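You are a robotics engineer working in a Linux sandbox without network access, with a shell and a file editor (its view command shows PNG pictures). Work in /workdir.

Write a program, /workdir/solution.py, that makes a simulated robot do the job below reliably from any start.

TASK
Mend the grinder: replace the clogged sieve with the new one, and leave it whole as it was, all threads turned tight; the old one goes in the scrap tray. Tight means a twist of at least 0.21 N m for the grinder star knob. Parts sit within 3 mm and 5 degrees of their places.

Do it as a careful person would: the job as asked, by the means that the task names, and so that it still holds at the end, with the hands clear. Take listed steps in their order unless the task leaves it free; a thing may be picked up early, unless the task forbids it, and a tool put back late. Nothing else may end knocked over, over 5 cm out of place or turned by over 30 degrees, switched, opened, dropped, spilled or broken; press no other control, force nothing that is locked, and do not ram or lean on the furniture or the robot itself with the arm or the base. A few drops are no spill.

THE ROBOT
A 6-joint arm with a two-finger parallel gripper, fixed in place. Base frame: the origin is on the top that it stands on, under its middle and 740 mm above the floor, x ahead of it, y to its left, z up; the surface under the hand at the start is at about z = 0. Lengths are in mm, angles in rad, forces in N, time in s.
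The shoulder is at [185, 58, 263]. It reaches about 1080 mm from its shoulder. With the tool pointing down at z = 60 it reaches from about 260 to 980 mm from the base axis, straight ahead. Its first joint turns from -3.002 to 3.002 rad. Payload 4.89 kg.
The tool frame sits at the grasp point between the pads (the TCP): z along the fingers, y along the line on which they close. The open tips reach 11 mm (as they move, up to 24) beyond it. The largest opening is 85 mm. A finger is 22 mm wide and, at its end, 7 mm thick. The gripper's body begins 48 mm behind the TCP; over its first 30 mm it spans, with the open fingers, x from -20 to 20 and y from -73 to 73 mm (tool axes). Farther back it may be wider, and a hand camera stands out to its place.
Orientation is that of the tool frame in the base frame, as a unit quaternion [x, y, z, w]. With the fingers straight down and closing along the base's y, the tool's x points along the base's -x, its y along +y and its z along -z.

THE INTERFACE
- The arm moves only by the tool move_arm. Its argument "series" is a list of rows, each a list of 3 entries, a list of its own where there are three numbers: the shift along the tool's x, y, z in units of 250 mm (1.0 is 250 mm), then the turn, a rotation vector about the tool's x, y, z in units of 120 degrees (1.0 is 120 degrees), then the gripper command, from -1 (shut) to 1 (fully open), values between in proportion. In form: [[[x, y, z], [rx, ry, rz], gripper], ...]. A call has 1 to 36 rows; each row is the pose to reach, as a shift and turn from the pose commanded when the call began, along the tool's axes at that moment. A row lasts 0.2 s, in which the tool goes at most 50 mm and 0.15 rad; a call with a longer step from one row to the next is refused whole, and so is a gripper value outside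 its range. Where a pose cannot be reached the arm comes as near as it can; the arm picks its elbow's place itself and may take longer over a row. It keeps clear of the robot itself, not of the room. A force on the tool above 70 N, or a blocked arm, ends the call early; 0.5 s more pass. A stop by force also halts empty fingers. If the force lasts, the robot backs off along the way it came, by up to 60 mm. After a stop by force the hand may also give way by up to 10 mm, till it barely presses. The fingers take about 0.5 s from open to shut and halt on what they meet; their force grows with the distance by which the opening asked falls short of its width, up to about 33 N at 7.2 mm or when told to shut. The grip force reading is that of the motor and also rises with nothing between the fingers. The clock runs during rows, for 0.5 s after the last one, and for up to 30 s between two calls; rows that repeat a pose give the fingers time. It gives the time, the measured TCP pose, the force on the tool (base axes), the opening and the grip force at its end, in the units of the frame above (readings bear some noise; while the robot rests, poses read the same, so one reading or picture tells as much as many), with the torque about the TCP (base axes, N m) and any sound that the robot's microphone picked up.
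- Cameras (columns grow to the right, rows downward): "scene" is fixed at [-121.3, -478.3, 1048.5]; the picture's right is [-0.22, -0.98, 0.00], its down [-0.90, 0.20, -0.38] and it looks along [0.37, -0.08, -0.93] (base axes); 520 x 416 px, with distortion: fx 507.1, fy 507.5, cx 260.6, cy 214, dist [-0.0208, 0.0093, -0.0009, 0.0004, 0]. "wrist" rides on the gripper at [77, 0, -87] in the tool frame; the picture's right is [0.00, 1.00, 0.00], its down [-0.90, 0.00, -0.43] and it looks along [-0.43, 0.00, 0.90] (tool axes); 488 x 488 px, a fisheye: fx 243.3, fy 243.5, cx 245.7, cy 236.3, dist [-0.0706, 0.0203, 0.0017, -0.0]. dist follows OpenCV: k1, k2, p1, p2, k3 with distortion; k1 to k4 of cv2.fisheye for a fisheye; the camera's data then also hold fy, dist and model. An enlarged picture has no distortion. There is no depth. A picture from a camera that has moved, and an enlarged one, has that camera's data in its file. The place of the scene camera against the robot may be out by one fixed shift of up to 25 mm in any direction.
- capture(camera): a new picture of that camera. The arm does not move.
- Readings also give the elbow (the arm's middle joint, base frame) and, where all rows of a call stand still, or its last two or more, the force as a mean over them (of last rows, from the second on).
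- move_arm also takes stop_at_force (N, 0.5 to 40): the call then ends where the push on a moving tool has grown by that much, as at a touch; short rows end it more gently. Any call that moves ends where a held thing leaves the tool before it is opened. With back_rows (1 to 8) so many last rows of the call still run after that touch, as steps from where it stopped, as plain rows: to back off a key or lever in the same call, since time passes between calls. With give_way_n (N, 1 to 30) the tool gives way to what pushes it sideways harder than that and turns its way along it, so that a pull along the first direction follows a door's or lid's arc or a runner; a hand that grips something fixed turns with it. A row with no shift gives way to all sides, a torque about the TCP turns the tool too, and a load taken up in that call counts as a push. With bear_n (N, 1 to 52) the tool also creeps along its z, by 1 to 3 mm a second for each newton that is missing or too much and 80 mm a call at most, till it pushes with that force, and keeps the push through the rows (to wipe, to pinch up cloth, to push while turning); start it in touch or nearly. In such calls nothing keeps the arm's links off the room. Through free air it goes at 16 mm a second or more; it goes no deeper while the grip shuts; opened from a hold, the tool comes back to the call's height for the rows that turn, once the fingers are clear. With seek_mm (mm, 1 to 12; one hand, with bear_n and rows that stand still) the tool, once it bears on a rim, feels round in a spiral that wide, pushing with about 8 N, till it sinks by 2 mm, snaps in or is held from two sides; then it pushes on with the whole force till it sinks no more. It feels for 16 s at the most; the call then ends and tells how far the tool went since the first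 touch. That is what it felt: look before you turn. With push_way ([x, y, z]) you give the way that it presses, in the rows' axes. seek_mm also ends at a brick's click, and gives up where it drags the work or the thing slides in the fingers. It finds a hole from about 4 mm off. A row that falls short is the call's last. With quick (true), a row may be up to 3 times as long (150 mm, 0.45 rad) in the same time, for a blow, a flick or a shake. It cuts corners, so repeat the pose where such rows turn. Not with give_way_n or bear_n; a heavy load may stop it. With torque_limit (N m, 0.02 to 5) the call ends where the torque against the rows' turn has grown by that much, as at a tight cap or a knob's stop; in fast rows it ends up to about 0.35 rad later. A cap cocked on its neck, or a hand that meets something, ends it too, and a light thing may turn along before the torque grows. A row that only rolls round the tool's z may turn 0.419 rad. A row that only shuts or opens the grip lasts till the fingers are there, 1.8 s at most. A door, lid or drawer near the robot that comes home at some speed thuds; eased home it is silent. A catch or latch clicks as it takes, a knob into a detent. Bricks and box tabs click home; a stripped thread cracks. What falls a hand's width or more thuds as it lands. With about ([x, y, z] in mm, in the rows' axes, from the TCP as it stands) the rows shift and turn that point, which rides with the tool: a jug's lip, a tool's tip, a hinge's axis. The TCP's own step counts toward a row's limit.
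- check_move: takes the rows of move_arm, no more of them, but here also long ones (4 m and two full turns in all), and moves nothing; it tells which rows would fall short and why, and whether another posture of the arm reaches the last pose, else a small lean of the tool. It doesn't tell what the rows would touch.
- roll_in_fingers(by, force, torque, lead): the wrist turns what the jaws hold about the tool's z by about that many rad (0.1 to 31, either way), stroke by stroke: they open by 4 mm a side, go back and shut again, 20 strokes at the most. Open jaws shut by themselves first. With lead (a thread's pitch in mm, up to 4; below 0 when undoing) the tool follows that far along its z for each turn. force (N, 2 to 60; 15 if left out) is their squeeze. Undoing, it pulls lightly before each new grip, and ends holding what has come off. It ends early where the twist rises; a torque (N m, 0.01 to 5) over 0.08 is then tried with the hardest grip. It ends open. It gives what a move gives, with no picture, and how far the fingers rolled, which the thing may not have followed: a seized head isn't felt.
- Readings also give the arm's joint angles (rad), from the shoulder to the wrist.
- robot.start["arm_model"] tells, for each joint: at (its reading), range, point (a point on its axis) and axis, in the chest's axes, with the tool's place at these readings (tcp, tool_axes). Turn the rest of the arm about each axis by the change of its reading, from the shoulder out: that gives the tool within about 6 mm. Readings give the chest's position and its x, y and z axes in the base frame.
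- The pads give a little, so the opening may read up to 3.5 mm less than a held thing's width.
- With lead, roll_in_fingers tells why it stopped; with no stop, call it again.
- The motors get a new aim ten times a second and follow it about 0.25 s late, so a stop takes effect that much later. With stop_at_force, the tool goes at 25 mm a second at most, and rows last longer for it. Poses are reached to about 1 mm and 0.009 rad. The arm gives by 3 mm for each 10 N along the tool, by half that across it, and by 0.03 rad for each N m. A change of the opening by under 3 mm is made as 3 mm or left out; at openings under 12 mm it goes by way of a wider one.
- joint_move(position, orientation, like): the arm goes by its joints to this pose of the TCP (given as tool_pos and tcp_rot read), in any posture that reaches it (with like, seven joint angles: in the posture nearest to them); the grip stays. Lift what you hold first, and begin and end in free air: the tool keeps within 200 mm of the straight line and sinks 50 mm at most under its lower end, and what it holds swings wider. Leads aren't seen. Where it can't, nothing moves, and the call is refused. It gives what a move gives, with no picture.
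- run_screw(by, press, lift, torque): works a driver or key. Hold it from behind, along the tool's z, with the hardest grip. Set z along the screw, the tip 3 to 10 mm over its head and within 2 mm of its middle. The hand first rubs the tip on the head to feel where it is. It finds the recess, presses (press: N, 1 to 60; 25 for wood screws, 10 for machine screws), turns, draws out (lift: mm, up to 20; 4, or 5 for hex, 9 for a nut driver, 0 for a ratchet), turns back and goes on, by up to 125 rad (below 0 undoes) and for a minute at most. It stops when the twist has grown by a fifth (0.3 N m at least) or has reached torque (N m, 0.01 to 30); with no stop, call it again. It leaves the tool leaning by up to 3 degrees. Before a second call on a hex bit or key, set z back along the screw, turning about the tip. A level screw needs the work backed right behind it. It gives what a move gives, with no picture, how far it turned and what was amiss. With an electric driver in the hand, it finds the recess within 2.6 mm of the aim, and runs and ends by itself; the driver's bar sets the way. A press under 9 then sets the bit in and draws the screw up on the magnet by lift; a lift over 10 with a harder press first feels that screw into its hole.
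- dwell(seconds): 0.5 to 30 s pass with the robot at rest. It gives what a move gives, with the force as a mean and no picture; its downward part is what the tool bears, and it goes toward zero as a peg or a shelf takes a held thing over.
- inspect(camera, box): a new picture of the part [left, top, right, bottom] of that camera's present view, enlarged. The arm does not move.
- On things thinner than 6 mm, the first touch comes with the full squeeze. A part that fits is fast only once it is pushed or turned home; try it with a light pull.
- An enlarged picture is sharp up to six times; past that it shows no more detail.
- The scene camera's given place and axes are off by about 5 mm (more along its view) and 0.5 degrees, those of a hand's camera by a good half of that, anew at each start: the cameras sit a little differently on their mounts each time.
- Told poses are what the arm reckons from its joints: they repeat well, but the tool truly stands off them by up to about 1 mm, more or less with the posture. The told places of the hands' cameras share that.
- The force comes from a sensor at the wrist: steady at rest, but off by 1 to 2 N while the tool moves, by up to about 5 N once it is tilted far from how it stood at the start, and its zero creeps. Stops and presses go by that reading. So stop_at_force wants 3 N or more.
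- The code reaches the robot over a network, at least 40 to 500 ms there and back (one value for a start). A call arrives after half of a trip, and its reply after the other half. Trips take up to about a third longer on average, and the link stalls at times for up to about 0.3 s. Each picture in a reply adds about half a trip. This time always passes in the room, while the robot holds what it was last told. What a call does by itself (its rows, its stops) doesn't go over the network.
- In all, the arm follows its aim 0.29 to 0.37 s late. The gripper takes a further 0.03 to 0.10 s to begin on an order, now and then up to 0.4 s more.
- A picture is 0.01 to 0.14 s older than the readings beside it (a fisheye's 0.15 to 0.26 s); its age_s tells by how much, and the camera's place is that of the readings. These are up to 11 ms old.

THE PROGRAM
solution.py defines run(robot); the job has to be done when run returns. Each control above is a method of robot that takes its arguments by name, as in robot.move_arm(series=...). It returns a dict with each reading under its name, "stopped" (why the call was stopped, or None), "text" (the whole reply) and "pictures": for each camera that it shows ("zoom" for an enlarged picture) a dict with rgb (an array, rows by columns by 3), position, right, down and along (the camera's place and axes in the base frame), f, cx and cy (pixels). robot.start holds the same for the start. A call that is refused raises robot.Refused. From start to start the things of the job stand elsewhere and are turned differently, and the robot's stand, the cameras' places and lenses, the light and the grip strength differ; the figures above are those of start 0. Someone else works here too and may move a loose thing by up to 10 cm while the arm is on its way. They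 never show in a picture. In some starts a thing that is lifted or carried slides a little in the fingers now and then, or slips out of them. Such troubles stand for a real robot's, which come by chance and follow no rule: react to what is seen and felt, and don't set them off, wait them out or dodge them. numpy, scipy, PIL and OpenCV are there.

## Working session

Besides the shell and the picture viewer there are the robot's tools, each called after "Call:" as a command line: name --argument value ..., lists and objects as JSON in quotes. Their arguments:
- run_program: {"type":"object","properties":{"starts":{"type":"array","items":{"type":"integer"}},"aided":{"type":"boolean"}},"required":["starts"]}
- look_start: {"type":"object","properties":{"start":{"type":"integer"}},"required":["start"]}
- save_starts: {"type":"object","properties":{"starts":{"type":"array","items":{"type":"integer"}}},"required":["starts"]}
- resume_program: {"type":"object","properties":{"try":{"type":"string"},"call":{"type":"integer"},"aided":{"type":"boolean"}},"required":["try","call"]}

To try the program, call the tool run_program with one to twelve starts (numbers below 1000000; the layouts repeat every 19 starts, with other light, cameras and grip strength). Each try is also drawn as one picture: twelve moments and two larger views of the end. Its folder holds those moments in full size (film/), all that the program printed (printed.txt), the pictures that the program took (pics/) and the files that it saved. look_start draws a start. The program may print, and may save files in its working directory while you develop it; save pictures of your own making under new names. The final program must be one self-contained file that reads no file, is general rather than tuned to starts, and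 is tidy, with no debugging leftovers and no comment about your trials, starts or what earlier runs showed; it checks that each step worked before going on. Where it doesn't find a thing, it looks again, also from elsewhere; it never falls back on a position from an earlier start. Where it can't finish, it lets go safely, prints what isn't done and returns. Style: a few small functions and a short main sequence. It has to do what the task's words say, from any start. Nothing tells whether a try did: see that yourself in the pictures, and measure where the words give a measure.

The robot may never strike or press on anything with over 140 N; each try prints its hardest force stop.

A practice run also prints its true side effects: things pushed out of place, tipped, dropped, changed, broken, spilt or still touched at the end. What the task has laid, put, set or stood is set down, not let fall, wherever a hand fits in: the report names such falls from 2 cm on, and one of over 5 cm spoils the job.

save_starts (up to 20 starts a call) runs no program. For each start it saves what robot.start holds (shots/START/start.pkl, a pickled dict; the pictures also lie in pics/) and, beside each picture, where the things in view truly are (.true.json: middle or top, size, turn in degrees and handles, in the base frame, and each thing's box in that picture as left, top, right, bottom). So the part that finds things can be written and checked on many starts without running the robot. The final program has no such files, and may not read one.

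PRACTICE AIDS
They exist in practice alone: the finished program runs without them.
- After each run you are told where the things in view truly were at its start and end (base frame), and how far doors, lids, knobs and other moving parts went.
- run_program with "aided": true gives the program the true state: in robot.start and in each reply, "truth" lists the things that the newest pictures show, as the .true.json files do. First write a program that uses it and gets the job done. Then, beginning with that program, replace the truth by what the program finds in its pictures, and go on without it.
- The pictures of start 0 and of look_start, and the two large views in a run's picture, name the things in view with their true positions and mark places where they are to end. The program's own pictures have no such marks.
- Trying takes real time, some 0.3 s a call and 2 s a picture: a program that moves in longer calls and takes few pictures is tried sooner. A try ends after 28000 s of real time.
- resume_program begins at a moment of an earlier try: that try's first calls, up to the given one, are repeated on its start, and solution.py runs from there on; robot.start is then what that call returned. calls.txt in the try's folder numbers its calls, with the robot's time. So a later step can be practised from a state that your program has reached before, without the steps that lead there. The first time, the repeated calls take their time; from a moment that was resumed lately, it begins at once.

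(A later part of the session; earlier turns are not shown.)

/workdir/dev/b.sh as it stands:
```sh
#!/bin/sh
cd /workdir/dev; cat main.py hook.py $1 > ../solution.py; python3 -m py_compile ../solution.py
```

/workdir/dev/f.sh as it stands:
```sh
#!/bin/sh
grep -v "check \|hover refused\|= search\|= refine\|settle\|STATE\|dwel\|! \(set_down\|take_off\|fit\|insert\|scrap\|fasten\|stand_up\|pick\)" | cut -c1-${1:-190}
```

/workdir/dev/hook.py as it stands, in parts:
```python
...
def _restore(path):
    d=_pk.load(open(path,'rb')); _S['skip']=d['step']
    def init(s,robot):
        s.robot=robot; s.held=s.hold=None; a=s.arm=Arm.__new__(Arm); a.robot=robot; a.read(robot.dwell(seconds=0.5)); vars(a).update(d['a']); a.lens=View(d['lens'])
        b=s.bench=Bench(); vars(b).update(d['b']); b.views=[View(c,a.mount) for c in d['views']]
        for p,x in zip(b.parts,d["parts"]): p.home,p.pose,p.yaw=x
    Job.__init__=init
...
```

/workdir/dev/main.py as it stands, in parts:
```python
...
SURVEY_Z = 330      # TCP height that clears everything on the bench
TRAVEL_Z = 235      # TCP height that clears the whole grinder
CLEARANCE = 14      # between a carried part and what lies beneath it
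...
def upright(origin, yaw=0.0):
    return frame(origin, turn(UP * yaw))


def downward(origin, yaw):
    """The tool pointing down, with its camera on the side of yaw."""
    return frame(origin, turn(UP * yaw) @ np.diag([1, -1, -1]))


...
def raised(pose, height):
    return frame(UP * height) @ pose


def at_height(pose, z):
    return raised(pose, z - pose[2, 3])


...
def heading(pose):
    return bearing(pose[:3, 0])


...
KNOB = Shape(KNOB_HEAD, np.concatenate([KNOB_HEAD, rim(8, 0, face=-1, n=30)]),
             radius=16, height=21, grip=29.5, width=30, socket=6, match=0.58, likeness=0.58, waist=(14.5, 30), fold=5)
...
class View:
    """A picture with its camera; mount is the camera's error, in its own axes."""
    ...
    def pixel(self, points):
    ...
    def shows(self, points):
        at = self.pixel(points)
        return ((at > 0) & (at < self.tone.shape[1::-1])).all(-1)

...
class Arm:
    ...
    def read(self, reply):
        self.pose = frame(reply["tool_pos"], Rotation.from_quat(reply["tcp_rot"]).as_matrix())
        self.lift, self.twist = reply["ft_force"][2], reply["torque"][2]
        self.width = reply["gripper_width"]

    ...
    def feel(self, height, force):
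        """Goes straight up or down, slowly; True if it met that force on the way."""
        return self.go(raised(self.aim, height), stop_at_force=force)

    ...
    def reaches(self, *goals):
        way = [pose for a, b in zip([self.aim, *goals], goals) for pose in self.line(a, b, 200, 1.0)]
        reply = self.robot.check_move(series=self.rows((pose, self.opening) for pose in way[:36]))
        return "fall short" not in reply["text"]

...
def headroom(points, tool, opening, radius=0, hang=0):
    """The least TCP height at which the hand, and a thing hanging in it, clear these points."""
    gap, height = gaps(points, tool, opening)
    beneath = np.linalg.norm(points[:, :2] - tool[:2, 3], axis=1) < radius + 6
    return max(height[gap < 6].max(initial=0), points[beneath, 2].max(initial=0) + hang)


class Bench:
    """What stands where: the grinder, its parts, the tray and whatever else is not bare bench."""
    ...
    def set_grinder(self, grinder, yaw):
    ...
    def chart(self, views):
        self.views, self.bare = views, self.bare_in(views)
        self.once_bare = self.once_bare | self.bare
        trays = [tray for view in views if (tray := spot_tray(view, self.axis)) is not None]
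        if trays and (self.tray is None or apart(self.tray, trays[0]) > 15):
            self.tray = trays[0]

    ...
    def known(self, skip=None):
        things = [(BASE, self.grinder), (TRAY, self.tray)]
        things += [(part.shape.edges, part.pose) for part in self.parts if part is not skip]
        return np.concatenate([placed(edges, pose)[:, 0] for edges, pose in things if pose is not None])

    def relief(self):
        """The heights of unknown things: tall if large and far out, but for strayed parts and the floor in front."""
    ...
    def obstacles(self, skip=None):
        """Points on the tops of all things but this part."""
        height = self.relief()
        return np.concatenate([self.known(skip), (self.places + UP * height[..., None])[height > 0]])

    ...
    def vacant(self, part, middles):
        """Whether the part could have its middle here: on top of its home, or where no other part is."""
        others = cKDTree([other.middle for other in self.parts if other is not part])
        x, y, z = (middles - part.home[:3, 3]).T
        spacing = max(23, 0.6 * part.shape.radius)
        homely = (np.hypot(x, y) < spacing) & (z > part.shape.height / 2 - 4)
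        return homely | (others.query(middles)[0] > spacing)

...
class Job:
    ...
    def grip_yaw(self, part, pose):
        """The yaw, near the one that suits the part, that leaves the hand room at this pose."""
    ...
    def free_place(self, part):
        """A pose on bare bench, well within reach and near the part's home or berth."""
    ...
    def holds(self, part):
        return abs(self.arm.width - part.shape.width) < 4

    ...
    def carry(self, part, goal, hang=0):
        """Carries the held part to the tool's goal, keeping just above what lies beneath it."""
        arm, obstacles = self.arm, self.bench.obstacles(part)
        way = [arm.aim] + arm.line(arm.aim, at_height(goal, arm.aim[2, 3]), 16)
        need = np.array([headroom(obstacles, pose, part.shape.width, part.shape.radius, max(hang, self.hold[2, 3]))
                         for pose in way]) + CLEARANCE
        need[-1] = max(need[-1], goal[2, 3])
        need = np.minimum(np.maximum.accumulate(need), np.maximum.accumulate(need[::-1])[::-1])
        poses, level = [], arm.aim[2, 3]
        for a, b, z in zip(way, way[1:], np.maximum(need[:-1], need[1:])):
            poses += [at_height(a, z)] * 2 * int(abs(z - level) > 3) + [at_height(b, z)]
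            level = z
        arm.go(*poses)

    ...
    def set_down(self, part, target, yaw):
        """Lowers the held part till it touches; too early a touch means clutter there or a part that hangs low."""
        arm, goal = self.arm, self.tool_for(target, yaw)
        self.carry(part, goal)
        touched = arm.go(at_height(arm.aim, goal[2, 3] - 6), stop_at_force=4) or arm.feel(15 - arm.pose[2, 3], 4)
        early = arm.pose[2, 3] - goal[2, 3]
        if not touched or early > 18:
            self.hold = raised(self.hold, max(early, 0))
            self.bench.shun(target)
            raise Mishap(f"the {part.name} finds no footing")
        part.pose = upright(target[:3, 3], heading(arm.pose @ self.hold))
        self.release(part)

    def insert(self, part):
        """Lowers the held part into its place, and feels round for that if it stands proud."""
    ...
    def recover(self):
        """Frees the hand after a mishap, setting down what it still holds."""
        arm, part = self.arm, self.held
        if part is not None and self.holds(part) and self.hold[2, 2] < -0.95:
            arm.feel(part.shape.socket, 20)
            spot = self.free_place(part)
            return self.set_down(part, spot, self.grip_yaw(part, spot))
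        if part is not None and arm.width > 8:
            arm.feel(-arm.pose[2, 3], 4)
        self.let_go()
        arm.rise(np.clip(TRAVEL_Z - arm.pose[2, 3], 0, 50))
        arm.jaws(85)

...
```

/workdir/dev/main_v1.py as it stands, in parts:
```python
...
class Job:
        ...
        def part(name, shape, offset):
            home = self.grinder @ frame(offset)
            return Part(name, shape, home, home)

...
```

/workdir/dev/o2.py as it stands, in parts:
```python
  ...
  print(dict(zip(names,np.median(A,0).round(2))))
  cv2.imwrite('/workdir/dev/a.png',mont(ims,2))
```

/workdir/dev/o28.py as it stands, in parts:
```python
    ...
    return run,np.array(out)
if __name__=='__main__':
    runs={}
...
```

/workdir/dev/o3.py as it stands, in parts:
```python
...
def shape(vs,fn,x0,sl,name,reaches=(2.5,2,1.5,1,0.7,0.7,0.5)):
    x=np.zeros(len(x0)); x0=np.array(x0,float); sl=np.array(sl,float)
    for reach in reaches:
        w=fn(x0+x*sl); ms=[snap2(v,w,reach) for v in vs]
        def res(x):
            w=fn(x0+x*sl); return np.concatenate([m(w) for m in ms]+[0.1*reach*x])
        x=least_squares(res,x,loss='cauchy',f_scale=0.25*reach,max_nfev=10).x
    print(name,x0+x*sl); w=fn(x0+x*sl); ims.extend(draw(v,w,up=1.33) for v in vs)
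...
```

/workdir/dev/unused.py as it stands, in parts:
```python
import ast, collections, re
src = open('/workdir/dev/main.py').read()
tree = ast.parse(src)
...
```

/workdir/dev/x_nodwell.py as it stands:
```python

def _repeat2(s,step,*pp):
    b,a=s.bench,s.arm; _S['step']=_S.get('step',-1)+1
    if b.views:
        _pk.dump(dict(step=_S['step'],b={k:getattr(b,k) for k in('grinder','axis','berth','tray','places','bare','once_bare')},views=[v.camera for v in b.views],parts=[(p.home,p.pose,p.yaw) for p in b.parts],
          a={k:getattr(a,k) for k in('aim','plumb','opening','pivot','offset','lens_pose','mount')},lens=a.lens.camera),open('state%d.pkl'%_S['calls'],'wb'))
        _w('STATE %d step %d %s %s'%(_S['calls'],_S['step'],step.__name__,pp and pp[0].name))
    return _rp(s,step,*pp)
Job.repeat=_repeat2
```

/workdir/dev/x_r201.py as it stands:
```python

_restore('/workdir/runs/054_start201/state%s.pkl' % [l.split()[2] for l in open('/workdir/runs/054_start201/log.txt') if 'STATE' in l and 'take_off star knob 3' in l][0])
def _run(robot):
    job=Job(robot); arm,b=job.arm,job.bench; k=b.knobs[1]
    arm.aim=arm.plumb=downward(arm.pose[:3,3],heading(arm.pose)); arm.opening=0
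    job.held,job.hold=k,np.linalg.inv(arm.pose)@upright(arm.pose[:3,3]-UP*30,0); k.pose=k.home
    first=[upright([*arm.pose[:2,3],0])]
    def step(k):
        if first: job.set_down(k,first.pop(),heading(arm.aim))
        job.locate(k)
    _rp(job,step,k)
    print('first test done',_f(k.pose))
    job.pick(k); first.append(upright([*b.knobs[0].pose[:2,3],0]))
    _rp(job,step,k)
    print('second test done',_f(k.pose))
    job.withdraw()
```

```bash
cd /workdir; ls runs/057_start215/pics | grep -E "^5[5-9].*png" | tr '\n' ' '; cat runs/057_start215/pics/581_wrist.json 2>/dev/null | head -c 600; echo; cat > dev/o30.py <<'EOF'
import sys, json, glob, cv2, numpy as np
sys.path.insert(0,'/workdir/dev')
from main import *
d='/workdir/runs/057_start215/pics/'
def load(f):
    j=json.load(open(f.replace('.png','.json'))); j={k:(np.array(v) if isinstance(v,list) and k!='dist' else v) for k,v in j.items()}
    j['rgb']=cv2.imread(f)[...,::-1].copy(); return View(j)
W=sorted([f for f in glob.glob(d+'*_wrist.png')],key=lambda f:int(f.split('/')[-1].split('_')[0]))
b=Bench(); b.set_grinder(upright([539.6,-323,0],np.radians(-45)),0)
for k,p in zip(b.knobs,[(400,-263),(679,-222),(578,-482)]): k.pose=upright([*p,0])
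b.chart([load(f) for f in W[-12:-9]])
b.cover.pose=upright([772,-123,0],np.radians(-48)); b.old.pose=upright([721,-510,4])
b.chart([load(f) for f in W[-3:]])
if __name__=='__main__':
    R=b.relief(); ob=b.obstacles(b.cover)
    im=cv2.applyColorMap(np.uint8(np.clip(R/2.4,0,255)),cv2.COLORMAP_TURBO); im=cv2.resize(im,None,fx=4,fy=4,interpolation=cv2.INTER_NEAREST)
    px=lambda p: tuple(int(v) for v in (np.array(p[:2])-b.places[0,0,:2])/5*4+2)
    for p in b.known(): cv2.circle(im,px(p),1,(255,255,255),-1)
    cv2.circle(im,px([772,-123]),int(88*0.8),(255,0,255),1)
    cv2.imwrite('/workdir/dev/a.png',im[::-1])
    for f in np.linspace(0,1,12):
        pose=downward(np.array([772,-123,98])*(1-f)+f*np.array([540,-323,98]),np.radians(-90-(105 if 0 else -0)*f))
        print(round(f,2),round(headroom(ob,pose,55.5)),round(headroom(ob,pose,55.5,82,90)))
EOF
python3 dev/o30.py
```

```text
553_wrist.png 557_wrist.png 561_wrist.png 566_zoom.png 572_wrist.png 577_wrist.png 581_wrist.png 586_zoom.png 592_zoom.png {"position": [615.0, -305.3, 416.6], "right": [0.2228, -0.9748, 0.0068], "down": [-0.8799, -0.1981, 0.4318], "along": [-0.4196, -0.1022, -0.9019], "f": 243.3, "cx": 245.7, "cy": 236.3, "fy": 243.5, "dist": [-0.0706, 0.0203, 0.0017, -0.0], "model": "fisheye", "age_s": 0.223}
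0.0 0 626
0.09 0 90
0.18 0 420
0.27 0 420
0.36 45 420
0.45 110 375
0.55 72 307
0.64 106 268
0.73 126 228
0.82 144 228
0.91 162 228
1.0 162 228
```

View /workdir/dev/a.png

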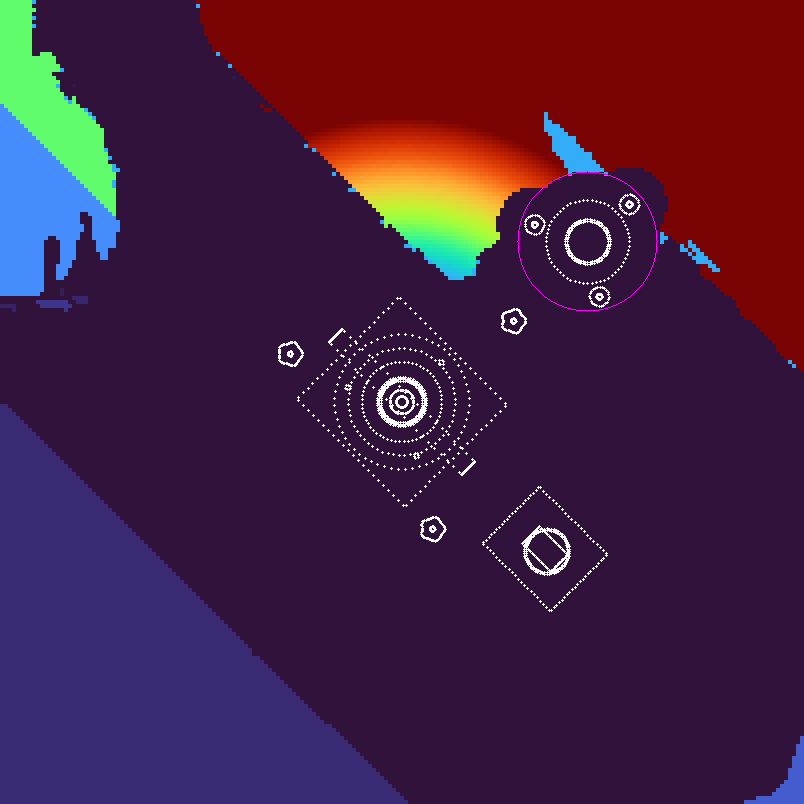

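```bash
cd /workdir; python3 - <<'EOF'
p='dev/main.py'
s=open(p).read()
def e(a,b):
    global s
    assert s.count(a)==1,a
    s=s.replace(a,b)
e('''                         for pose in way]) + CLEARANCE
        need[-1] = max(need[-1], goal[2, 3])
''','''                         for pose in way]) + CLEARANCE
        roomy = arm.reaches(at_height(arm.aim, SURVEY_Z), at_height(goal, SURVEY_Z))
        need = np.minimum(need, SURVEY_Z if roomy else TRAVEL_Z + CLEARANCE)
        need[-1] = max(need[-1], goal[2, 3])
''')
e('''        """Lowers the held part till it touches; too early a touch means clutter there or a part that hangs low."""
''','''        """Carries the held part to the target and lowers it till it touches."""
''')
e('''        early = arm.pose[2, 3] - goal[2, 3]
        if not touched or early > 18:
            self.hold = raised(self.hold, max(early, 0))
''','''        if not touched or arm.pose[2, 3] > goal[2, 3] + 18:
''')
e('''        """Frees the hand after a mishap, setting down what it still holds."""
''','''        """Frees the hand after a mishap, setting down what it still holds: on bare bench, or else where it is."""
''')
e('''            arm.feel(part.shape.socket, 20)
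            spot = self.free_place(part)
            return self.set_down(part, spot, self.grip_yaw(part, spot))
        if part is not None and arm.width > 8:
''','''            with suppress(Mishap):
                arm.feel(part.shape.socket, 20)
                spot = self.free_place(part)
                return self.set_down(part, spot, self.grip_yaw(part, spot))
        if self.held is not None and arm.width > 8:
''')
open(p,'w').write(s)
EOF
awk 'length>120' dev/main.py; sh dev/b.sh x_nodwell.py
```

```text
(no output)
```

Call:
run_program --starts '[215]' --aided false

```text
start 215: the program ran to its end; ended at 1907 s after 813 calls; force stops 0; side effects: none; picture: runs/061_start215/film.png
truly, at the start (base frame, mm): new sieve middle [234.0, -371.0, 17.0], turned -105.0 degrees; grinder cover middle [550.0, -312.0, 128.0], turned -45.0 degrees; grinder star knob middle [589.0, -274.0, 101.0], turned -45.0 degrees; grinder star knob middle [472.0, -305.0, 101.0], turned -45.0 degrees; grinder star knob middle [558.0, -391.0, 101.0], turned -45.0 degrees; scrap tray top [720.0, -510.0, 4.0], turned -45.0 degrees; scrap tray middle [720.0, -510.0, 14.0], turned -45.0 degrees
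truly, at the end (base frame, mm): feed throat middle [540.0, -323.0, 124.0], turned -45.0 degrees; grinder cover middle [551.0, -313.0, 128.0], turned -45.0 degrees; grinder star knob middle [589.0, -274.0, 100.0], turned -7.0 degrees; grinder star knob middle [472.0, -305.0, 100.0], turned 11.0 degrees; grinder star knob middle [558.0, -391.0, 100.0], turned 121.0 degrees; clogged sieve middle [721.0, -509.0, 21.0], turned -45.0 degrees; scrap tray top [720.0, -511.0, 4.0], turned -45.0 degrees; scrap tray middle [720.0, -511.0, 14.0], turned -45.0 degrees; leaflet middle [521.0, 44.0, 133.0], turned -45.0 degrees
The grinder is mended.
end 1907.3 calls 813 real 816
```

```bash
cd /workdir; grep -E "> set_down" runs/061_start215/log.txt | cut -c1-140; cat > dev/x_r215.py <<'EOF'

_restore('/workdir/runs/061_start215/state%s.pkl' % [l.split()[2] for l in open('/workdir/runs/061_start215/log.txt') if 'STATE' in l and 'fit cover' in l][0])
_i0=Job.__init__
def _i1(s,robot):
    _i0(s,robot); s.arm.aim=s.arm.plumb=downward(s.arm.pose[:3,3],heading(s.arm.pose)); s.arm.opening=85
    for k,p in zip(s.bench.knobs,[(400,-263),(679,-222),(578,-482)]): k.pose=upright([*p,0])
Job.__init__=_i1
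EOF
sh dev/b.sh x_r215.py
```

```text
  270.2  > set_down  star knob 1@<472.7 -304.4 96.8 y-81.7 l0.0> <400.2 -262.6 0.0 y-45.0 l0.0> 2.53
  477.8  > set_down  star knob 2@<589.7 -272.8 96.7 y-26.9 l0.0> <680.2 -222.6 0.0 y-45.0 l0.0> -0.26
  708.4  > set_down  star knob 3@<558.6 -390.6 96.4 y-75.7 l0.0> <580.2 -482.6 0.0 y-45.0 l0.0> 5.06
  776.8  > set_down  cover@<540.1 -322.6 82.0 y-44.9 l0.0> <810.2 -212.6 0.0 y-44.8 l0.0> 2.88
  840.3  > set_down  feed throat@<540.2 -322.4 110.5 y-45.0 l0.0> <430.2 -422.6 0.0 y-45.0 l0.0> 3.67
  896.8  > set_down  clogged sieve@<540.4 -322.0 82.0 y-45.0 l0.0> <721.2 -508.6 4.0 y135.0 l0.0> 0.79
```

Call:
resume_program --try "057_start215" --call 513

```text
start 215: the program ran to its end; ended at 2018 s after 340 calls; force stops 0; side effects: none; picture: runs/062_start215/film.png
truly, at the start (base frame, mm): new sieve middle [234.0, -371.0, 17.0], turned -105.0 degrees; grinder cover middle [550.0, -312.0, 128.0], turned -45.0 degrees; grinder star knob middle [589.0, -274.0, 101.0], turned -45.0 degrees; grinder star knob middle [472.0, -305.0, 101.0], turned -45.0 degrees; grinder star knob middle [558.0, -391.0, 101.0], turned -45.0 degrees; scrap tray top [720.0, -510.0, 4.0], turned -45.0 degrees; scrap tray middle [720.0, -510.0, 14.0], turned -45.0 degrees
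truly, at the end (base frame, mm): feed throat middle [539.0, -323.0, 124.0], turned -46.0 degrees; grinder cover middle [550.0, -313.0, 128.0], turned -45.0 degrees; grinder star knob middle [589.0, -274.0, 100.0], turned -3.0 degrees; grinder star knob middle [472.0, -305.0, 100.0], turned 10.0 degrees; grinder star knob middle [558.0, -391.0, 100.0], turned 92.0 degrees; clogged sieve middle [721.0, -510.0, 21.0], turned -45.0 degrees; scrap tray top [720.0, -511.0, 4.0], turned -45.0 degrees; scrap tray middle [720.0, -511.0, 14.0], turned -45.0 degrees; leaflet middle [521.0, 44.0, 133.0], turned -45.0 degrees
The grinder is mended.
end 2017.8 calls 340 real 400
```

```bash
cd /workdir; cat runs/062_start215/log.txt | sh dev/f.sh 140 | grep -v "capt\|insp" | sed -n '1,45p' | grep -E "pick|carry|insert|move|confirm|! " | head -24
```

```text
 1204.7     #37 move {'stop_at_force': 8} p[770.4, -119.9, 328.9] F[-0.3, -0.3, 0.2] T0.00 w85.1  
 1209.5     #38 move {'stop_at_force': 8} p[770.3, -120.4, 234.0] F[0.0, -0.1, 0.9] T0.01 w85.1  
 1215.6     #42 move {'stop_at_force': 8} p[771.6, -122.6, 330.1] F[0.2, -0.3, -0.1] T0.00 w85.1  
 1223.8     #43 move {'stop_at_force': 8} p[771.9, -123.8, 150.0] F[0.3, -0.7, 0.4] T0.02 w85.1  
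 1223.8  > pick  cover@<771.9 -122.7 -0.2 y-48.7 l0.0>
 1226.1    #45 move  p[771.9, -123.8, 150.1] F[0.1, -0.5, 0.5] T0.02 w67.3  
 1227.6    #46 move {'stop_at_force': 8} p[772.4, -124.1, 134.8] F[0.2, 0.0, 0.5] T0.01 w67.3  
 1236.2    #52 move {'stop_at_force': 6} p[772.3, -123.4, 90.2] F[0.3, 0.1, 0.1] T0.02 w67.3  
 1243.9    #58 move  p[772.3, -122.5, 89.4] F[0.4, -0.1, 0.4] T0.00 w54.3  
 1245.2   #59 move {'stop_at_force': 20} p[771.9, -122.3, 97.0] F[-0.4, -0.3, -3.8] T-0.01 w54.3  
 1245.2  > insert  cover@<771.9 -122.7 -0.2 y-48.7 l0.0>
 1245.2   > carry  cover@<771.9 -122.7 -0.2 y-48.7 l0.0> <540.6 -322.5 171.6 y-86.8 l0.2>
 1263.4   #69 move {'stop_at_force': 6} p[539.5, -321.6, 195.6] F[0.2, -0.2, -2.8] T0.02 w54.3  
 1269.0   #73 move {'stop_at_force': 8} p[538.9, -322.4, 171.5] F[0.5, -0.3, -1.4] T0.05 w54.3 stopped in row 2: the force on the tool chang
 1270.4    #74 move  p[538.8, -322.4, 171.5] F[0.1, -0.3, 0.5] T0.02 w67.6  
 1272.5    #75 move {'stop_at_force': 10} p[538.9, -321.6, 201.6] F[-0.4, -0.3, -0.7] T0.00 w67.6  
 1272.5  > confirm  cover@<540.2 -322.6 82.0 y-45.0 l0.0>
 1282.3    #82 move  p[540.8, -322.9, 234.5] F[0.0, -0.4, -0.2] T0.01 w85.1  
 1308.7   > pick  star knob 1@<400.6 -262.3 0.6 y-33.3 l0.0>
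```

```bash
cd /workdir; sh dev/b.sh x_r201.py
```

```text
(no output)
```

Call:
resume_program --try "051_start201" --call 198

```text
start 201: the program ran to its end; ended at 528 s after 39 calls; force stops 0; side effects: none; picture: runs/063_start201/film.png
truly, at the start (base frame, mm): new sieve middle [394.0, -642.0, 17.0], turned 118.0 degrees; feed throat middle [203.0, -560.0, 124.0], turned -90.0 degrees; grinder cover middle [218.0, -560.0, 128.0], turned -90.0 degrees; grinder star knob middle [273.0, -560.0, 101.0], turned -90.0 degrees; grinder star knob middle [168.0, -499.0, 101.0], turned -90.0 degrees; grinder star knob middle [168.0, -621.0, 101.0], turned -90.0 degrees; scrap tray top [198.0, -820.0, 4.0], turned -90.0 degrees; leaflet middle [430.0, -226.0, 133.0], turned -78.0 degrees
truly, at the end (base frame, mm): new sieve middle [394.0, -642.0, 17.0], turned 118.0 degrees; feed throat middle [203.0, -560.0, 124.0], turned -90.0 degrees; grinder cover middle [218.0, -560.0, 128.0], turned -90.0 degrees; grinder star knob middle [413.0, -570.0, 11.0], turned 40.0 degrees; grinder star knob middle [203.0, -390.0, 11.0], turned 6.0 degrees; grinder star knob middle [168.0, -621.0, 101.0], turned -90.0 degrees; scrap tray top [198.0, -820.0, 4.0], turned -90.0 degrees; scrap tray middle [198.0, -820.0, 14.0], turned -90.0 degrees
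first test done <270.3 -420.2 0.5 y30.6 l0.0>
494 #19 set_down the star knob 2 finds no footing
Trying again: the star knob 2 finds no footing
second test done <412.4 -570.6 0.9 y-14.4 l0.0>
end 527.6 calls 39 real 25
```

```bash
cd /workdir; cp dev/main.py dev/main_v8.py; cp dev/main.py solution.py; python3 -c "import solution"; python3 dev/unused.py; grep -c "dev hook" solution.py
```

```text
30 longest function
0
```

Call:
run_program --starts '[220,221,222,223,224,225,226,227,228,229,230,231]' --aided false

```text
start 220: the program ran to its end; ended at 1781 s after 792 calls; force stops 0; side effects: none; picture: runs/064_start220/film.png
truly, at the start (base frame, mm): new sieve middle [394.0, -642.0, 17.0], turned 118.0 degrees; feed throat middle [203.0, -560.0, 124.0], turned -90.0 degrees; grinder cover middle [218.0, -560.0, 128.0], turned -90.0 degrees; grinder star knob middle [273.0, -560.0, 101.0], turned -90.0 degrees; grinder star knob middle [168.0, -499.0, 101.0], turned -90.0 degrees; grinder star knob middle [168.0, -621.0, 101.0], turned -90.0 degrees; scrap tray top [198.0, -820.0, 4.0], turned -90.0 degrees
truly, at the end (base frame, mm): feed throat middle [203.0, -560.0, 124.0], turned -90.0 degrees; grinder cover middle [218.0, -561.0, 128.0], turned -90.0 degrees; grinder star knob middle [273.0, -560.0, 100.0], turned -68.0 degrees; grinder star knob middle [168.0, -499.0, 100.0], turned -47.0 degrees; grinder star knob middle [168.0, -621.0, 100.0], turned -25.0 degrees; clogged sieve middle [197.0, -821.0, 21.0], turned -90.0 degrees; scrap tray top [198.0, -820.0, 4.0], turned -90.0 degrees; scrap tray middle [198.0, -820.0, 14.0], turned -90.0 degrees
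The grinder is mended.

start 221: the program ran to its end; ended at 1970 s after 772 calls; force stops 0; side effects: none; picture: runs/064_start221/film.png
truly, at the start (base frame, mm): new sieve middle [424.0, -346.0, 17.0], turned 0.0 degrees; grinder cover middle [550.0, -242.0, 128.0], turned -45.0 degrees; grinder star knob middle [589.0, -203.0, 101.0], turned -45.0 degrees; grinder star knob middle [472.0, -234.0, 101.0], turned -45.0 degrees; grinder star knob middle [558.0, -320.0, 101.0], turned -45.0 degrees; scrap tray top [720.0, -440.0, 4.0], turned -45.0 degrees
truly, at the end (base frame, mm): feed throat middle [540.0, -253.0, 124.0], turned -45.0 degrees; grinder cover middle [551.0, -242.0, 128.0], turned -45.0 degrees; grinder star knob middle [589.0, -203.0, 100.0], turned -23.0 degrees; grinder star knob middle [472.0, -234.0, 100.0], turned -54.0 degrees; grinder star knob middle [558.0, -320.0, 100.0], turned 93.0 degrees; clogged sieve middle [720.0, -441.0, 21.0], turned -45.0 degrees; scrap tray top [720.0, -440.0, 4.0], turned -45.0 degrees; scrap tray middle [720.0, -440.0, 14.0], turned -45.0 degrees
The grinder is mended.

start 222: the program ran to its end; ended at 1940 s after 839 calls; force stops 0; side effects: none; picture: runs/064_start222/film.png
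truly, at the start (base frame, mm): new sieve middle [438.0, -609.0, 17.0], turned -25.0 degrees; feed throat middle [203.0, -560.0, 124.0], turned -90.0 degrees; grinder cover middle [218.0, -560.0, 128.0], turned -90.0 degrees; grinder star knob middle [273.0, -560.0, 101.0], turned -90.0 degrees; grinder star knob middle [168.0, -499.0, 101.0], turned -90.0 degrees; grinder star knob middle [168.0, -621.0, 101.0], turned -90.0 degrees; scrap tray top [198.0, -820.0, 4.0], turned -90.0 degrees; leaflet middle [341.0, -244.0, 133.0], turned -102.0 degrees
truly, at the end (base frame, mm): feed throat middle [203.0, -560.0, 124.0], turned -90.0 degrees; grinder cover middle [218.0, -560.0, 128.0], turned -90.0 degrees; grinder star knob middle [273.0, -560.0, 100.0], turned -28.0 degrees; grinder star knob middle [168.0, -499.0, 100.0], turned -13.0 degrees; grinder star knob middle [168.0, -621.0, 100.0], turned 25.0 degrees; clogged sieve middle [198.0, -820.0, 21.0], turned -90.0 degrees; scrap tray top [198.0, -820.0, 4.0], turned -90.0 degrees; scrap tray middle [198.0, -820.0, 14.0], turned -90.0 degrees; leaflet middle [323.0, -228.0, 133.0], turned -106.0 degrees
The grinder is mended.

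start 223: the program ran to its end; ended at 2029 s after 867 calls; force stops 0; side effects: none; picture: runs/064_start223/film.png
truly, at the start (base frame, mm): new sieve middle [506.0, -494.0, 17.0], turned 96.0 degrees; feed throat middle [540.0, -252.0, 124.0], turned -45.0 degrees; grinder cover middle [550.0, -242.0, 128.0], turned -45.0 degrees; grinder star knob middle [589.0, -203.0, 101.0], turned -45.0 degrees; grinder star knob middle [472.0, -234.0, 101.0], turned -45.0 degrees; grinder star knob middle [558.0, -320.0, 101.0], turned -45.0 degrees; scrap tray top [720.0, -440.0, 4.0], turned -45.0 degrees; leaflet middle [512.0, 117.0, 133.0], turned -39.0 degrees
truly, at the end (base frame, mm): feed throat middle [540.0, -252.0, 124.0], turned -45.0 degrees; grinder cover middle [551.0, -242.0, 128.0], turned -45.0 degrees; grinder star knob middle [589.0, -203.0, 100.0], turned -171.0 degrees; grinder star knob middle [472.0, -234.0, 100.0], turned -32.0 degrees; grinder star knob middle [558.0, -320.0, 100.0], turned 92.0 degrees; clogged sieve middle [721.0, -441.0, 21.0], turned -131.0 degrees; scrap tray top [720.0, -440.0, 4.0], turned -45.0 degrees; scrap tray middle [720.0, -440.0, 14.0], turned -45.0 degrees; leaflet middle [512.0, 117.0, 133.0], turned -39.0 degrees
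Trying again: stopped in row 25: the held thing left the tool; the commanded pose is now the measured one
The grinder is mended.

start 224: the program ran to its end; ended at 2003 s after 775 calls; force stops 0; side effects: none; picture: runs/064_start224/film.png
truly, at the start (base frame, mm): new sieve middle [809.0, -212.0, 17.0], turned -12.0 degrees; grinder cover middle [590.0, -268.0, 128.0], turned -180.0 degrees; grinder star knob middle [590.0, -323.0, 101.0], turned -180.0 degrees; grinder star knob middle [651.0, -218.0, 101.0], turned -180.0 degrees; grinder star knob middle [529.0, -218.0, 101.0], turned -180.0 degrees; scrap tray top [330.0, -248.0, 4.0], turned -180.0 degrees; scrap tray middle [330.0, -248.0, 14.0], turned -180.0 degrees
truly, at the end (base frame, mm): feed throat middle [590.0, -253.0, 124.0], turned -180.0 degrees; grinder cover middle [590.0, -267.0, 128.0], turned 180.0 degrees; grinder star knob middle [590.0, -323.0, 100.0], turned -139.0 degrees; grinder star knob middle [651.0, -218.0, 100.0], turned -121.0 degrees; grinder star knob middle [529.0, -218.0, 100.0], turned -114.0 degrees; clogged sieve middle [329.0, -247.0, 21.0], turned 180.0 degrees; scrap tray top [330.0, -248.0, 4.0], turned -180.0 degrees; scrap tray middle [330.0, -248.0, 14.0], turned -180.0 degrees
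The grinder is mended.

start 225: the program ran to its end; ended at 2727 s after 1360 calls; force stops 0; side effects: none; picture: runs/064_start225/film.png
truly, at the start (base frame, mm): new sieve middle [398.0, -606.0, 17.0], turned 155.0 degrees; feed throat middle [203.0, -560.0, 124.0], turned -90.0 degrees; grinder cover middle [218.0, -560.0, 128.0], turned -90.0 degrees; grinder star knob middle [273.0, -560.0, 101.0], turned -90.0 degrees; grinder star knob middle [168.0, -499.0, 101.0], turned -90.0 degrees; grinder star knob middle [168.0, -621.0, 101.0], turned -90.0 degrees; scrap tray top [198.0, -820.0, 4.0], turned -90.0 degrees; leaflet middle [365.0, -243.0, 133.0], turned -75.0 degrees; test strip box middle [528.0, 320.0, 50.0], turned -83.0 degrees
truly, at the end (base frame, mm): feed throat middle [203.0, -561.0, 124.0], turned -91.0 degrees; grinder cover middle [218.0, -560.0, 128.0], turned -90.0 degrees; grinder star knob middle [273.0, -560.0, 100.0], turned -7.0 degrees; grinder star knob middle [168.0, -499.0, 100.0], turned -20.0 degrees; grinder star knob middle [168.0, -621.0, 100.0], turned -53.0 degrees; clogged sieve middle [198.0, -819.0, 21.0], turned -90.0 degrees; scrap tray top [199.0, -820.0, 4.0], turned -90.0 degrees; scrap tray middle [199.0, -820.0, 14.0], turned -90.0 degrees; leaflet middle [365.0, -243.0, 133.0], turned -75.0 degrees
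Trying again: the cover is not in the fingers
Trying again: stopped in row 5: the held thing left the tool; the commanded pose is now the measured one
Trying again: stopped in row 9: the held thing left the tool; the commanded pose is now the measured one
Trying again: stopped in row 4: the held thing left the tool; the commanded pose is now the measured one
The grinder is mended.

start 226: the program ran to its end; ended at 1821 s after 803 calls; force stops 0; side effects: none; picture: runs/064_start226/film.png
truly, at the start (base frame, mm): new sieve middle [839.0, -120.0, 17.0], turned 130.0 degrees; feed throat middle [590.0, -253.0, 124.0], turned -180.0 degrees; grinder cover middle [590.0, -268.0, 128.0], turned -180.0 degrees; grinder star knob middle [590.0, -323.0, 101.0], turned -180.0 degrees; grinder star knob middle [651.0, -218.0, 101.0], turned -180.0 degrees; grinder star knob middle [529.0, -218.0, 101.0], turned -180.0 degrees; scrap tray top [330.0, -248.0, 4.0], turned -180.0 degrees; scrap tray middle [330.0, -248.0, 14.0], turned -180.0 degrees
truly, at the end (base frame, mm): feed throat middle [590.0, -253.0, 124.0], turned 180.0 degrees; grinder cover middle [591.0, -268.0, 128.0], turned 180.0 degrees; grinder star knob middle [590.0, -323.0, 100.0], turned -82.0 degrees; grinder star knob middle [651.0, -218.0, 100.0], turned -91.0 degrees; grinder star knob middle [529.0, -218.0, 100.0], turned -102.0 degrees; clogged sieve middle [330.0, -247.0, 21.0], turned -180.0 degrees; scrap tray top [330.0, -248.0, 4.0], turned -180.0 degrees; scrap tray middle [330.0, -248.0, 14.0], turned -180.0 degrees
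The grinder is mended.

start 227: the program ran to its end; ended at 2053 s after 822 calls; force stops 0; side effects: none; picture: runs/064_start227/film.png
truly, at the start (base frame, mm): new sieve middle [465.0, -290.0, 17.0], turned 121.0 degrees; feed throat middle [610.0, -252.0, 124.0], turned -45.0 degrees; grinder cover middle [621.0, -242.0, 128.0], turned -45.0 degrees; grinder star knob middle [660.0, -203.0, 101.0], turned -45.0 degrees; grinder star knob middle [543.0, -234.0, 101.0], turned -45.0 degrees; grinder star knob middle [628.0, -320.0, 101.0], turned -45.0 degrees; scrap tray top [791.0, -440.0, 4.0], turned -45.0 degrees
truly, at the end (base frame, mm): feed throat middle [611.0, -253.0, 124.0], turned -45.0 degrees; grinder cover middle [621.0, -241.0, 128.0], turned -45.0 degrees; grinder star knob middle [660.0, -203.0, 100.0], turned 14.0 degrees; grinder star knob middle [543.0, -234.0, 100.0], turned -2.0 degrees; grinder star knob middle [628.0, -320.0, 100.0], turned 35.0 degrees; clogged sieve middle [789.0, -441.0, 21.0], turned -46.0 degrees; scrap tray top [791.0, -440.0, 4.0], turned -45.0 degrees; scrap tray middle [791.0, -440.0, 14.0], turned -45.0 degrees; leaflet middle [537.0, 117.0, 133.0], turned -43.0 degrees
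The grinder is mended.

start 228: the program ran to its end; ended at 2035 s after 783 calls; force stops 0; side effects: none; picture: runs/064_start228/film.png
truly, at the start (base frame, mm): new sieve middle [400.0, -652.0, 17.0], turned 114.0 degrees; feed throat middle [253.0, -610.0, 124.0], turned -90.0 degrees; grinder cover middle [268.0, -610.0, 128.0], turned -90.0 degrees; grinder star knob middle [323.0, -610.0, 101.0], turned -90.0 degrees; grinder star knob middle [218.0, -549.0, 101.0], turned -90.0 degrees; grinder star knob middle [218.0, -671.0, 101.0], turned -90.0 degrees; scrap tray top [248.0, -870.0, 4.0], turned -90.0 degrees; leaflet middle [474.0, -296.0, 133.0], turned -97.0 degrees
truly, at the end (base frame, mm): feed throat middle [254.0, -610.0, 124.0], turned -93.0 degrees; grinder cover middle [268.0, -610.0, 128.0], turned -90.0 degrees; grinder star knob middle [323.0, -610.0, 100.0], turned -85.0 degrees; grinder star knob middle [218.0, -549.0, 100.0], turned -95.0 degrees; grinder star knob middle [218.0, -671.0, 100.0], turned -93.0 degrees; clogged sieve middle [247.0, -870.0, 21.0], turned -84.0 degrees; scrap tray top [248.0, -870.0, 4.0], turned -90.0 degrees; scrap tray middle [248.0, -870.0, 14.0], turned -90.0 degrees
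The grinder is mended.

start 229: the program ran to its end; ended at 2571 s after 1055 calls; force stops 0; side effects: none; picture: runs/064_start229/film.png
truly, at the start (base frame, mm): new sieve middle [475.0, -111.0, 17.0], turned -14.0 degrees; feed throat middle [610.0, -252.0, 124.0], turned -45.0 degrees; grinder cover middle [621.0, -242.0, 128.0], turned -45.0 degrees; grinder star knob middle [660.0, -203.0, 101.0], turned -45.0 degrees; grinder star knob middle [543.0, -234.0, 101.0], turned -45.0 degrees; grinder star knob middle [628.0, -320.0, 101.0], turned -45.0 degrees; scrap tray top [791.0, -440.0, 4.0], turned -45.0 degrees
truly, at the end (base frame, mm): new sieve middle [458.0, -183.0, 17.0], turned -108.0 degrees; feed throat middle [460.0, -310.0, 14.0], turned 25.0 degrees; grinder cover middle [501.0, -410.0, 46.0], turned -45.0 degrees; grinder star knob middle [749.0, -150.0, 11.0], turned -142.0 degrees; grinder star knob middle [455.0, -191.0, 13.0], turned -73.0 degrees; grinder star knob middle [651.0, -410.0, 11.0], turned -173.0 degrees; clogged sieve middle [790.0, -439.0, 21.0], turned -45.0 degrees; scrap tray top [791.0, -440.0, 4.0], turned -45.0 degrees; scrap tray middle [791.0, -440.0, 14.0], turned -45.0 degrees; leaflet middle [618.0, 113.0, 133.0], turned -42.0 degrees
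Trying again: stopped in row 15: the held thing left the tool; the commanded pose is now the measured one
Stopped because the new sieve was not found. Not done: fit the new sieve; fit the feed throat; fit the cover; fasten the star knob 1; fasten the star knob 2; fasten the star knob 3

start 230: the program ran to its end; ended at 2019 s after 877 calls; force stops 0; side effects: none; picture: runs/064_start230/film.png
truly, at the start (base frame, mm): new sieve middle [481.0, 88.0, 17.0], turned -158.0 degrees; feed throat middle [610.0, 153.0, 124.0], turned 0.0 degrees; grinder cover middle [610.0, 168.0, 128.0], turned 0.0 degrees; grinder star knob middle [610.0, 223.0, 101.0], turned 0.0 degrees; grinder star knob middle [549.0, 118.0, 101.0], turned 0.0 degrees; grinder star knob middle [671.0, 118.0, 101.0], turned 0.0 degrees; scrap tray top [870.0, 148.0, 4.0], turned 0.0 degrees
truly, at the end (base frame, mm): feed throat middle [611.0, 153.0, 124.0], turned 0.0 degrees; grinder cover middle [610.0, 168.0, 128.0], turned 0.0 degrees; grinder star knob middle [610.0, 223.0, 100.0], turned -16.0 degrees; grinder star knob middle [549.0, 118.0, 100.0], turned 2.0 degrees; grinder star knob middle [671.0, 118.0, 100.0], turned 129.0 degrees; clogged sieve middle [871.0, 147.0, 21.0], turned 0.0 degrees; scrap tray top [870.0, 148.0, 4.0], turned 0.0 degrees; scrap tray middle [870.0, 148.0, 14.0], turned 0.0 degrees; leaflet middle [353.0, 369.0, 133.0], turned -1.0 degrees
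The grinder is mended.

start 231: the program ran to its end; ended at 1850 s after 818 calls; force stops 0; side effects: none; picture: runs/064_start231/film.png
truly, at the start (base frame, mm): new sieve middle [256.0, -263.0, 17.0], turned 64.0 degrees; feed throat middle [203.0, -510.0, 124.0], turned -90.0 degrees; grinder cover middle [218.0, -510.0, 128.0], turned -90.0 degrees; grinder star knob middle [273.0, -510.0, 101.0], turned -90.0 degrees; grinder star knob middle [168.0, -449.0, 101.0], turned -90.0 degrees; grinder star knob middle [168.0, -571.0, 101.0], turned -90.0 degrees; scrap tray top [198.0, -770.0, 4.0], turned -90.0 degrees
truly, at the end (base frame, mm): feed throat middle [203.0, -510.0, 124.0], turned -92.0 degrees; grinder cover middle [218.0, -510.0, 128.0], turned -90.0 degrees; grinder star knob middle [273.0, -510.0, 100.0], turned -74.0 degrees; grinder star knob middle [168.0, -449.0, 100.0], turned -93.0 degrees; grinder star knob middle [168.0, -571.0, 100.0], turned -65.0 degrees; clogged sieve middle [196.0, -771.0, 21.0], turned -90.0 degrees; scrap tray top [198.0, -770.0, 4.0], turned -90.0 degrees; scrap tray middle [198.0, -770.0, 14.0], turned -90.0 degrees
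Trying again: stopped in row 21: the held thing left the tool; the commanded pose is now the measured one
The grinder is mended.
```

```bash
cd /workdir; python3 - <<'EOF'
import glob, cv2, numpy as np, json, sys
sys.path.insert(0,'dev')
from main import View
for run in ('064_start222','047_start184'):
    fs=sorted(glob.glob(f'runs/{run}/pics/*_wrist.png'), key=lambda f:int(f.split('/')[-1].split('_')[0]))
    last={}
    out=[]
    for f in fs:
        j=json.load(open(f.replace('.png','.json'))); key=tuple(np.round(np.array(j['position'])/12).astype(int))
        j={k:(np.array(v) if isinstance(v,list) and k!='dist' else v) for k,v in j.items()}; j['rgb']=cv2.imread(f)[...,::-1].copy(); v=View(j)
        P=np.array([[x,y,60] for x in range(290,380,5) for y in range(-330,-150,5)],float)
        if not v.shows(P).all(): continue
        at=v.pixel(P).astype(int); g=v.tone.mean(2)[at[:,1],at[:,0]]
        near=[k for k in last if np.abs(np.subtract(k,key)).max()<=1]
        if near:
            c=np.corrcoef(g,last[near[0]][1])[0,1]
            if c<0.9: out.append((last[near[0]][0],f.split('/')[-1][:4],round(c,2)))
            key=near[0]
        last[key]=(f.split('/')[-1][:4],g)
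    print(run,out)
    print([(f.split('/')[-1].split('_')[0],[int(x) for x in json.load(open(f))['position']]) for f in sorted(glob.glob(f'runs/{run}/pics/*_zoom.json'), key=lambda f:int(f.split('/')[-1].split('_')[0]))][6:26] if run[0:3]=='064' else '')
EOF
```

```text
064_start222 [('511_', '559_', np.float64(0.89)), ('519_', '568_', np.float64(0.18)), ('653_', '733_', np.float64(0.86))]
[('067', [384, -555, 214]), ('073', [399, -542, 181]), ('079', [129, -431, 266]), ('154', [128, -430, 272]), ('176', [-14, -611, 176]), ('181', [348, -559, 265]), ('236', [348, -559, 272]), ('257', [356, -752, 175]), ('263', [126, -683, 266]), ('313', [125, -684, 272]), ('334', [95, -770, 176]), ('339', [164, -492, 318]), ('370', [163, -492, 318]), ('395', [-6, -722, 236]), ('400', [162, -492, 292]), ('429', [164, -492, 294]), ('446', [323, -591, 183]), ('470', [123, -559, 264]), ('505', [119, -819, 185]), ('524', [398, -539, 181])]
047_start184 [('513_', '556_', np.float64(-0.03))]
```

View /workdir/runs/064_start222/film.png

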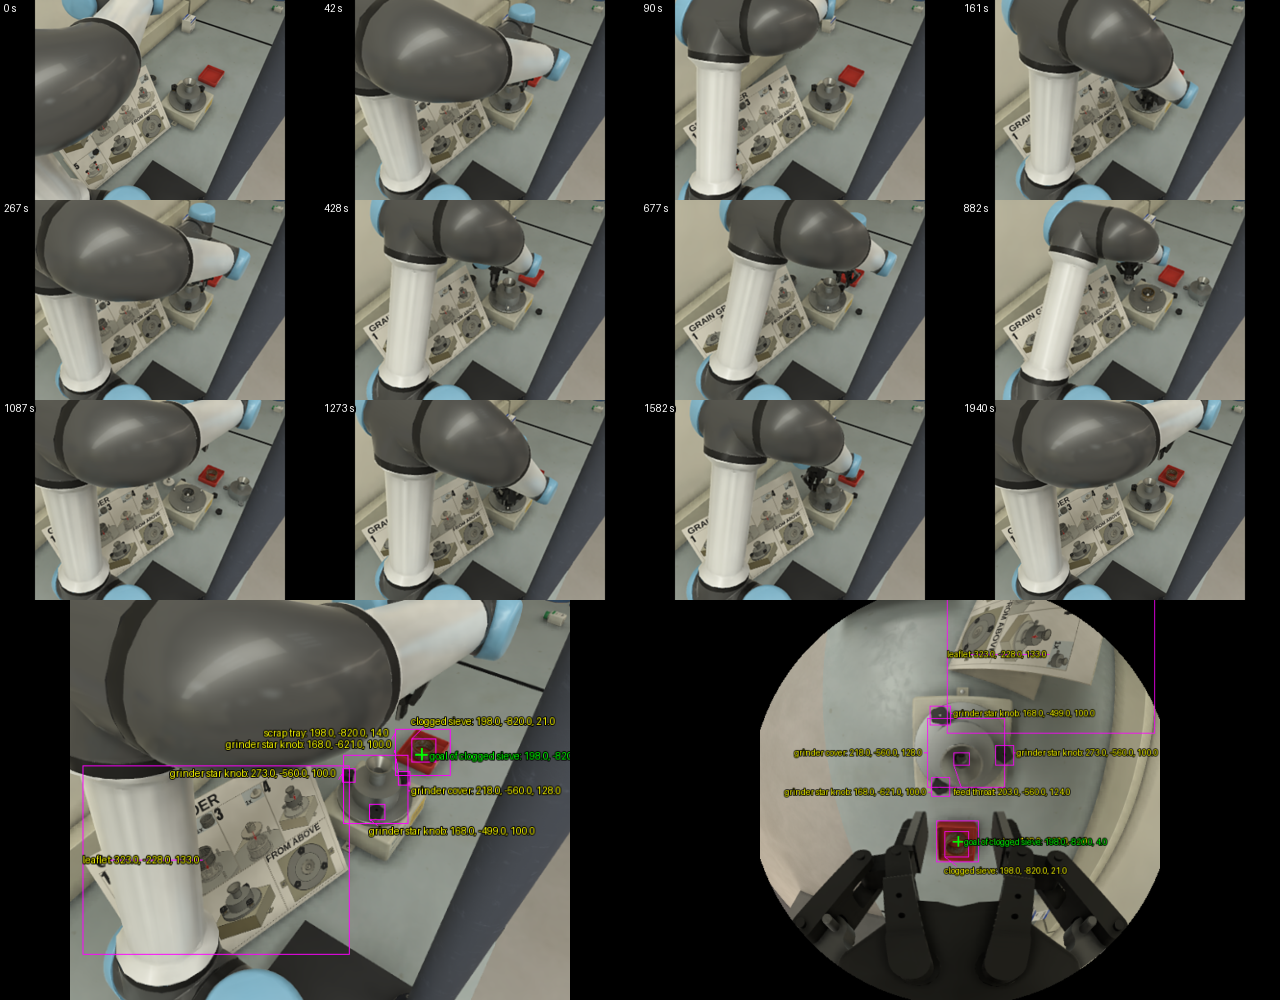

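```bash
cd /workdir; python3 - <<'EOF'
p='dev/main.py'
s=open(p).read()
def e(a,b):
    global s
    assert s.count(a)==1,a
    s=s.replace(a,b)
e('''        """Whether the part could have its middle here: on top of its home, or where no other part is."""
        others = cKDTree([other.middle for other in self.parts if other is not part])
''','''        """Whether the part could have its middle here: on top of its home, over a knob or where no other part is."""
        others = cKDTree([other.middle for other in self.parts
                          if other is not part and (other.shape is not KNOB or part.shape is KNOB)])
''')
open(p,'w').write(s)
EOF
awk 'length>120' dev/main.py
python3 - <<'EOF'
import glob
run='/workdir/runs/064_start222/'
C=[l.split() for l in open(run+'calls.txt')]
I=[c for c in C if c[-1]=='inspect']
Z=sorted(int(f.split('/')[-1].split('_')[0]) for f in glob.glob(run+'pics/*_zoom.png'))
for z,c in zip(Z,I):
    if 500<z<580: print(z,c)
a=[int(c[0]) for z,c in zip(Z,I) if z==524][0]
print(' '.join('%s:%s:%s'%(c[0],c[1],c[3][:2]) for c in C[a-6:a+18]))
EOF
cat > solution.py <<'EOF'
def run(robot):
    s = robot.start
    print(s.get("tool_pos"), s.get("joint angles"), s.get("ft_force"))
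EOF
```

```text
505 ['453', '991.8', 's', 'inspect']
524 ['472', '1023.0', 's', 'inspect']
543 ['490', '1052.2', 's', 'inspect']
553 ['500', '1065.2', 's', 'inspect']
573 ['519', '1097.1', 's', 'inspect']
467:1014.3:ca 468:1014.9:ch 469:1016.1:mo 470:1020.9:mo 471:1022.8:mo 472:1023.0:in 473:1024.6:mo 474:1026.2:mo 475:1027.5:mo 476:1028.7:mo 477:1029.9:mo 478:1031.1:mo 479:1032.3:mo 480:1035.2:mo 481:1036.4:mo 482:1037.6:mo 483:1038.8:mo 484:1040.1:mo 485:1041.3:mo 486:1043.3:mo 487:1044.7:mo 488:1044.9:ch 489:1052.0:mo 490:1052.2:in
```

Call:
resume_program --try "064_start222" --call 480

```text
start 222: the program ran to its end; ended at 1035 s after 0 calls; force stops 0; side effects: none; picture: runs/065_start222/film.png
truly, at the start (base frame, mm): new sieve middle [438.0, -609.0, 17.0], turned -25.0 degrees; feed throat middle [203.0, -560.0, 124.0], turned -90.0 degrees; grinder cover middle [218.0, -560.0, 128.0], turned -90.0 degrees; grinder star knob middle [273.0, -560.0, 101.0], turned -90.0 degrees; grinder star knob middle [168.0, -499.0, 101.0], turned -90.0 degrees; grinder star knob middle [168.0, -621.0, 101.0], turned -90.0 degrees; scrap tray top [198.0, -820.0, 4.0], turned -90.0 degrees; leaflet middle [341.0, -244.0, 133.0], turned -102.0 degrees
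truly, at the end (base frame, mm): new sieve middle [438.0, -609.0, 17.0], turned -25.0 degrees; feed throat middle [363.0, -660.0, 14.0], turned -90.0 degrees; grinder cover middle [46.0, -791.0, 46.0], turned -90.0 degrees; grinder star knob middle [301.0, -700.0, 11.0], turned -41.0 degrees; grinder star knob middle [63.0, -619.0, 11.0], turned 73.0 degrees; grinder star knob middle [123.0, -701.0, 11.0], turned 68.0 degrees; clogged sieve middle [198.0, -820.0, 21.0], turned -90.0 degrees; scrap tray top [198.0, -820.0, 4.0], turned -90.0 degrees; scrap tray middle [198.0, -820.0, 14.0], turned -90.0 degrees; leaflet middle [341.0, -244.0, 133.0], turned -102.0 degrees
[438.1, -608.6, 35.1] [-1.203, 0.845, 0.0, 1.482, 2.327, 1.573, -0.157] [0.3, -0.3, 0.1]
```

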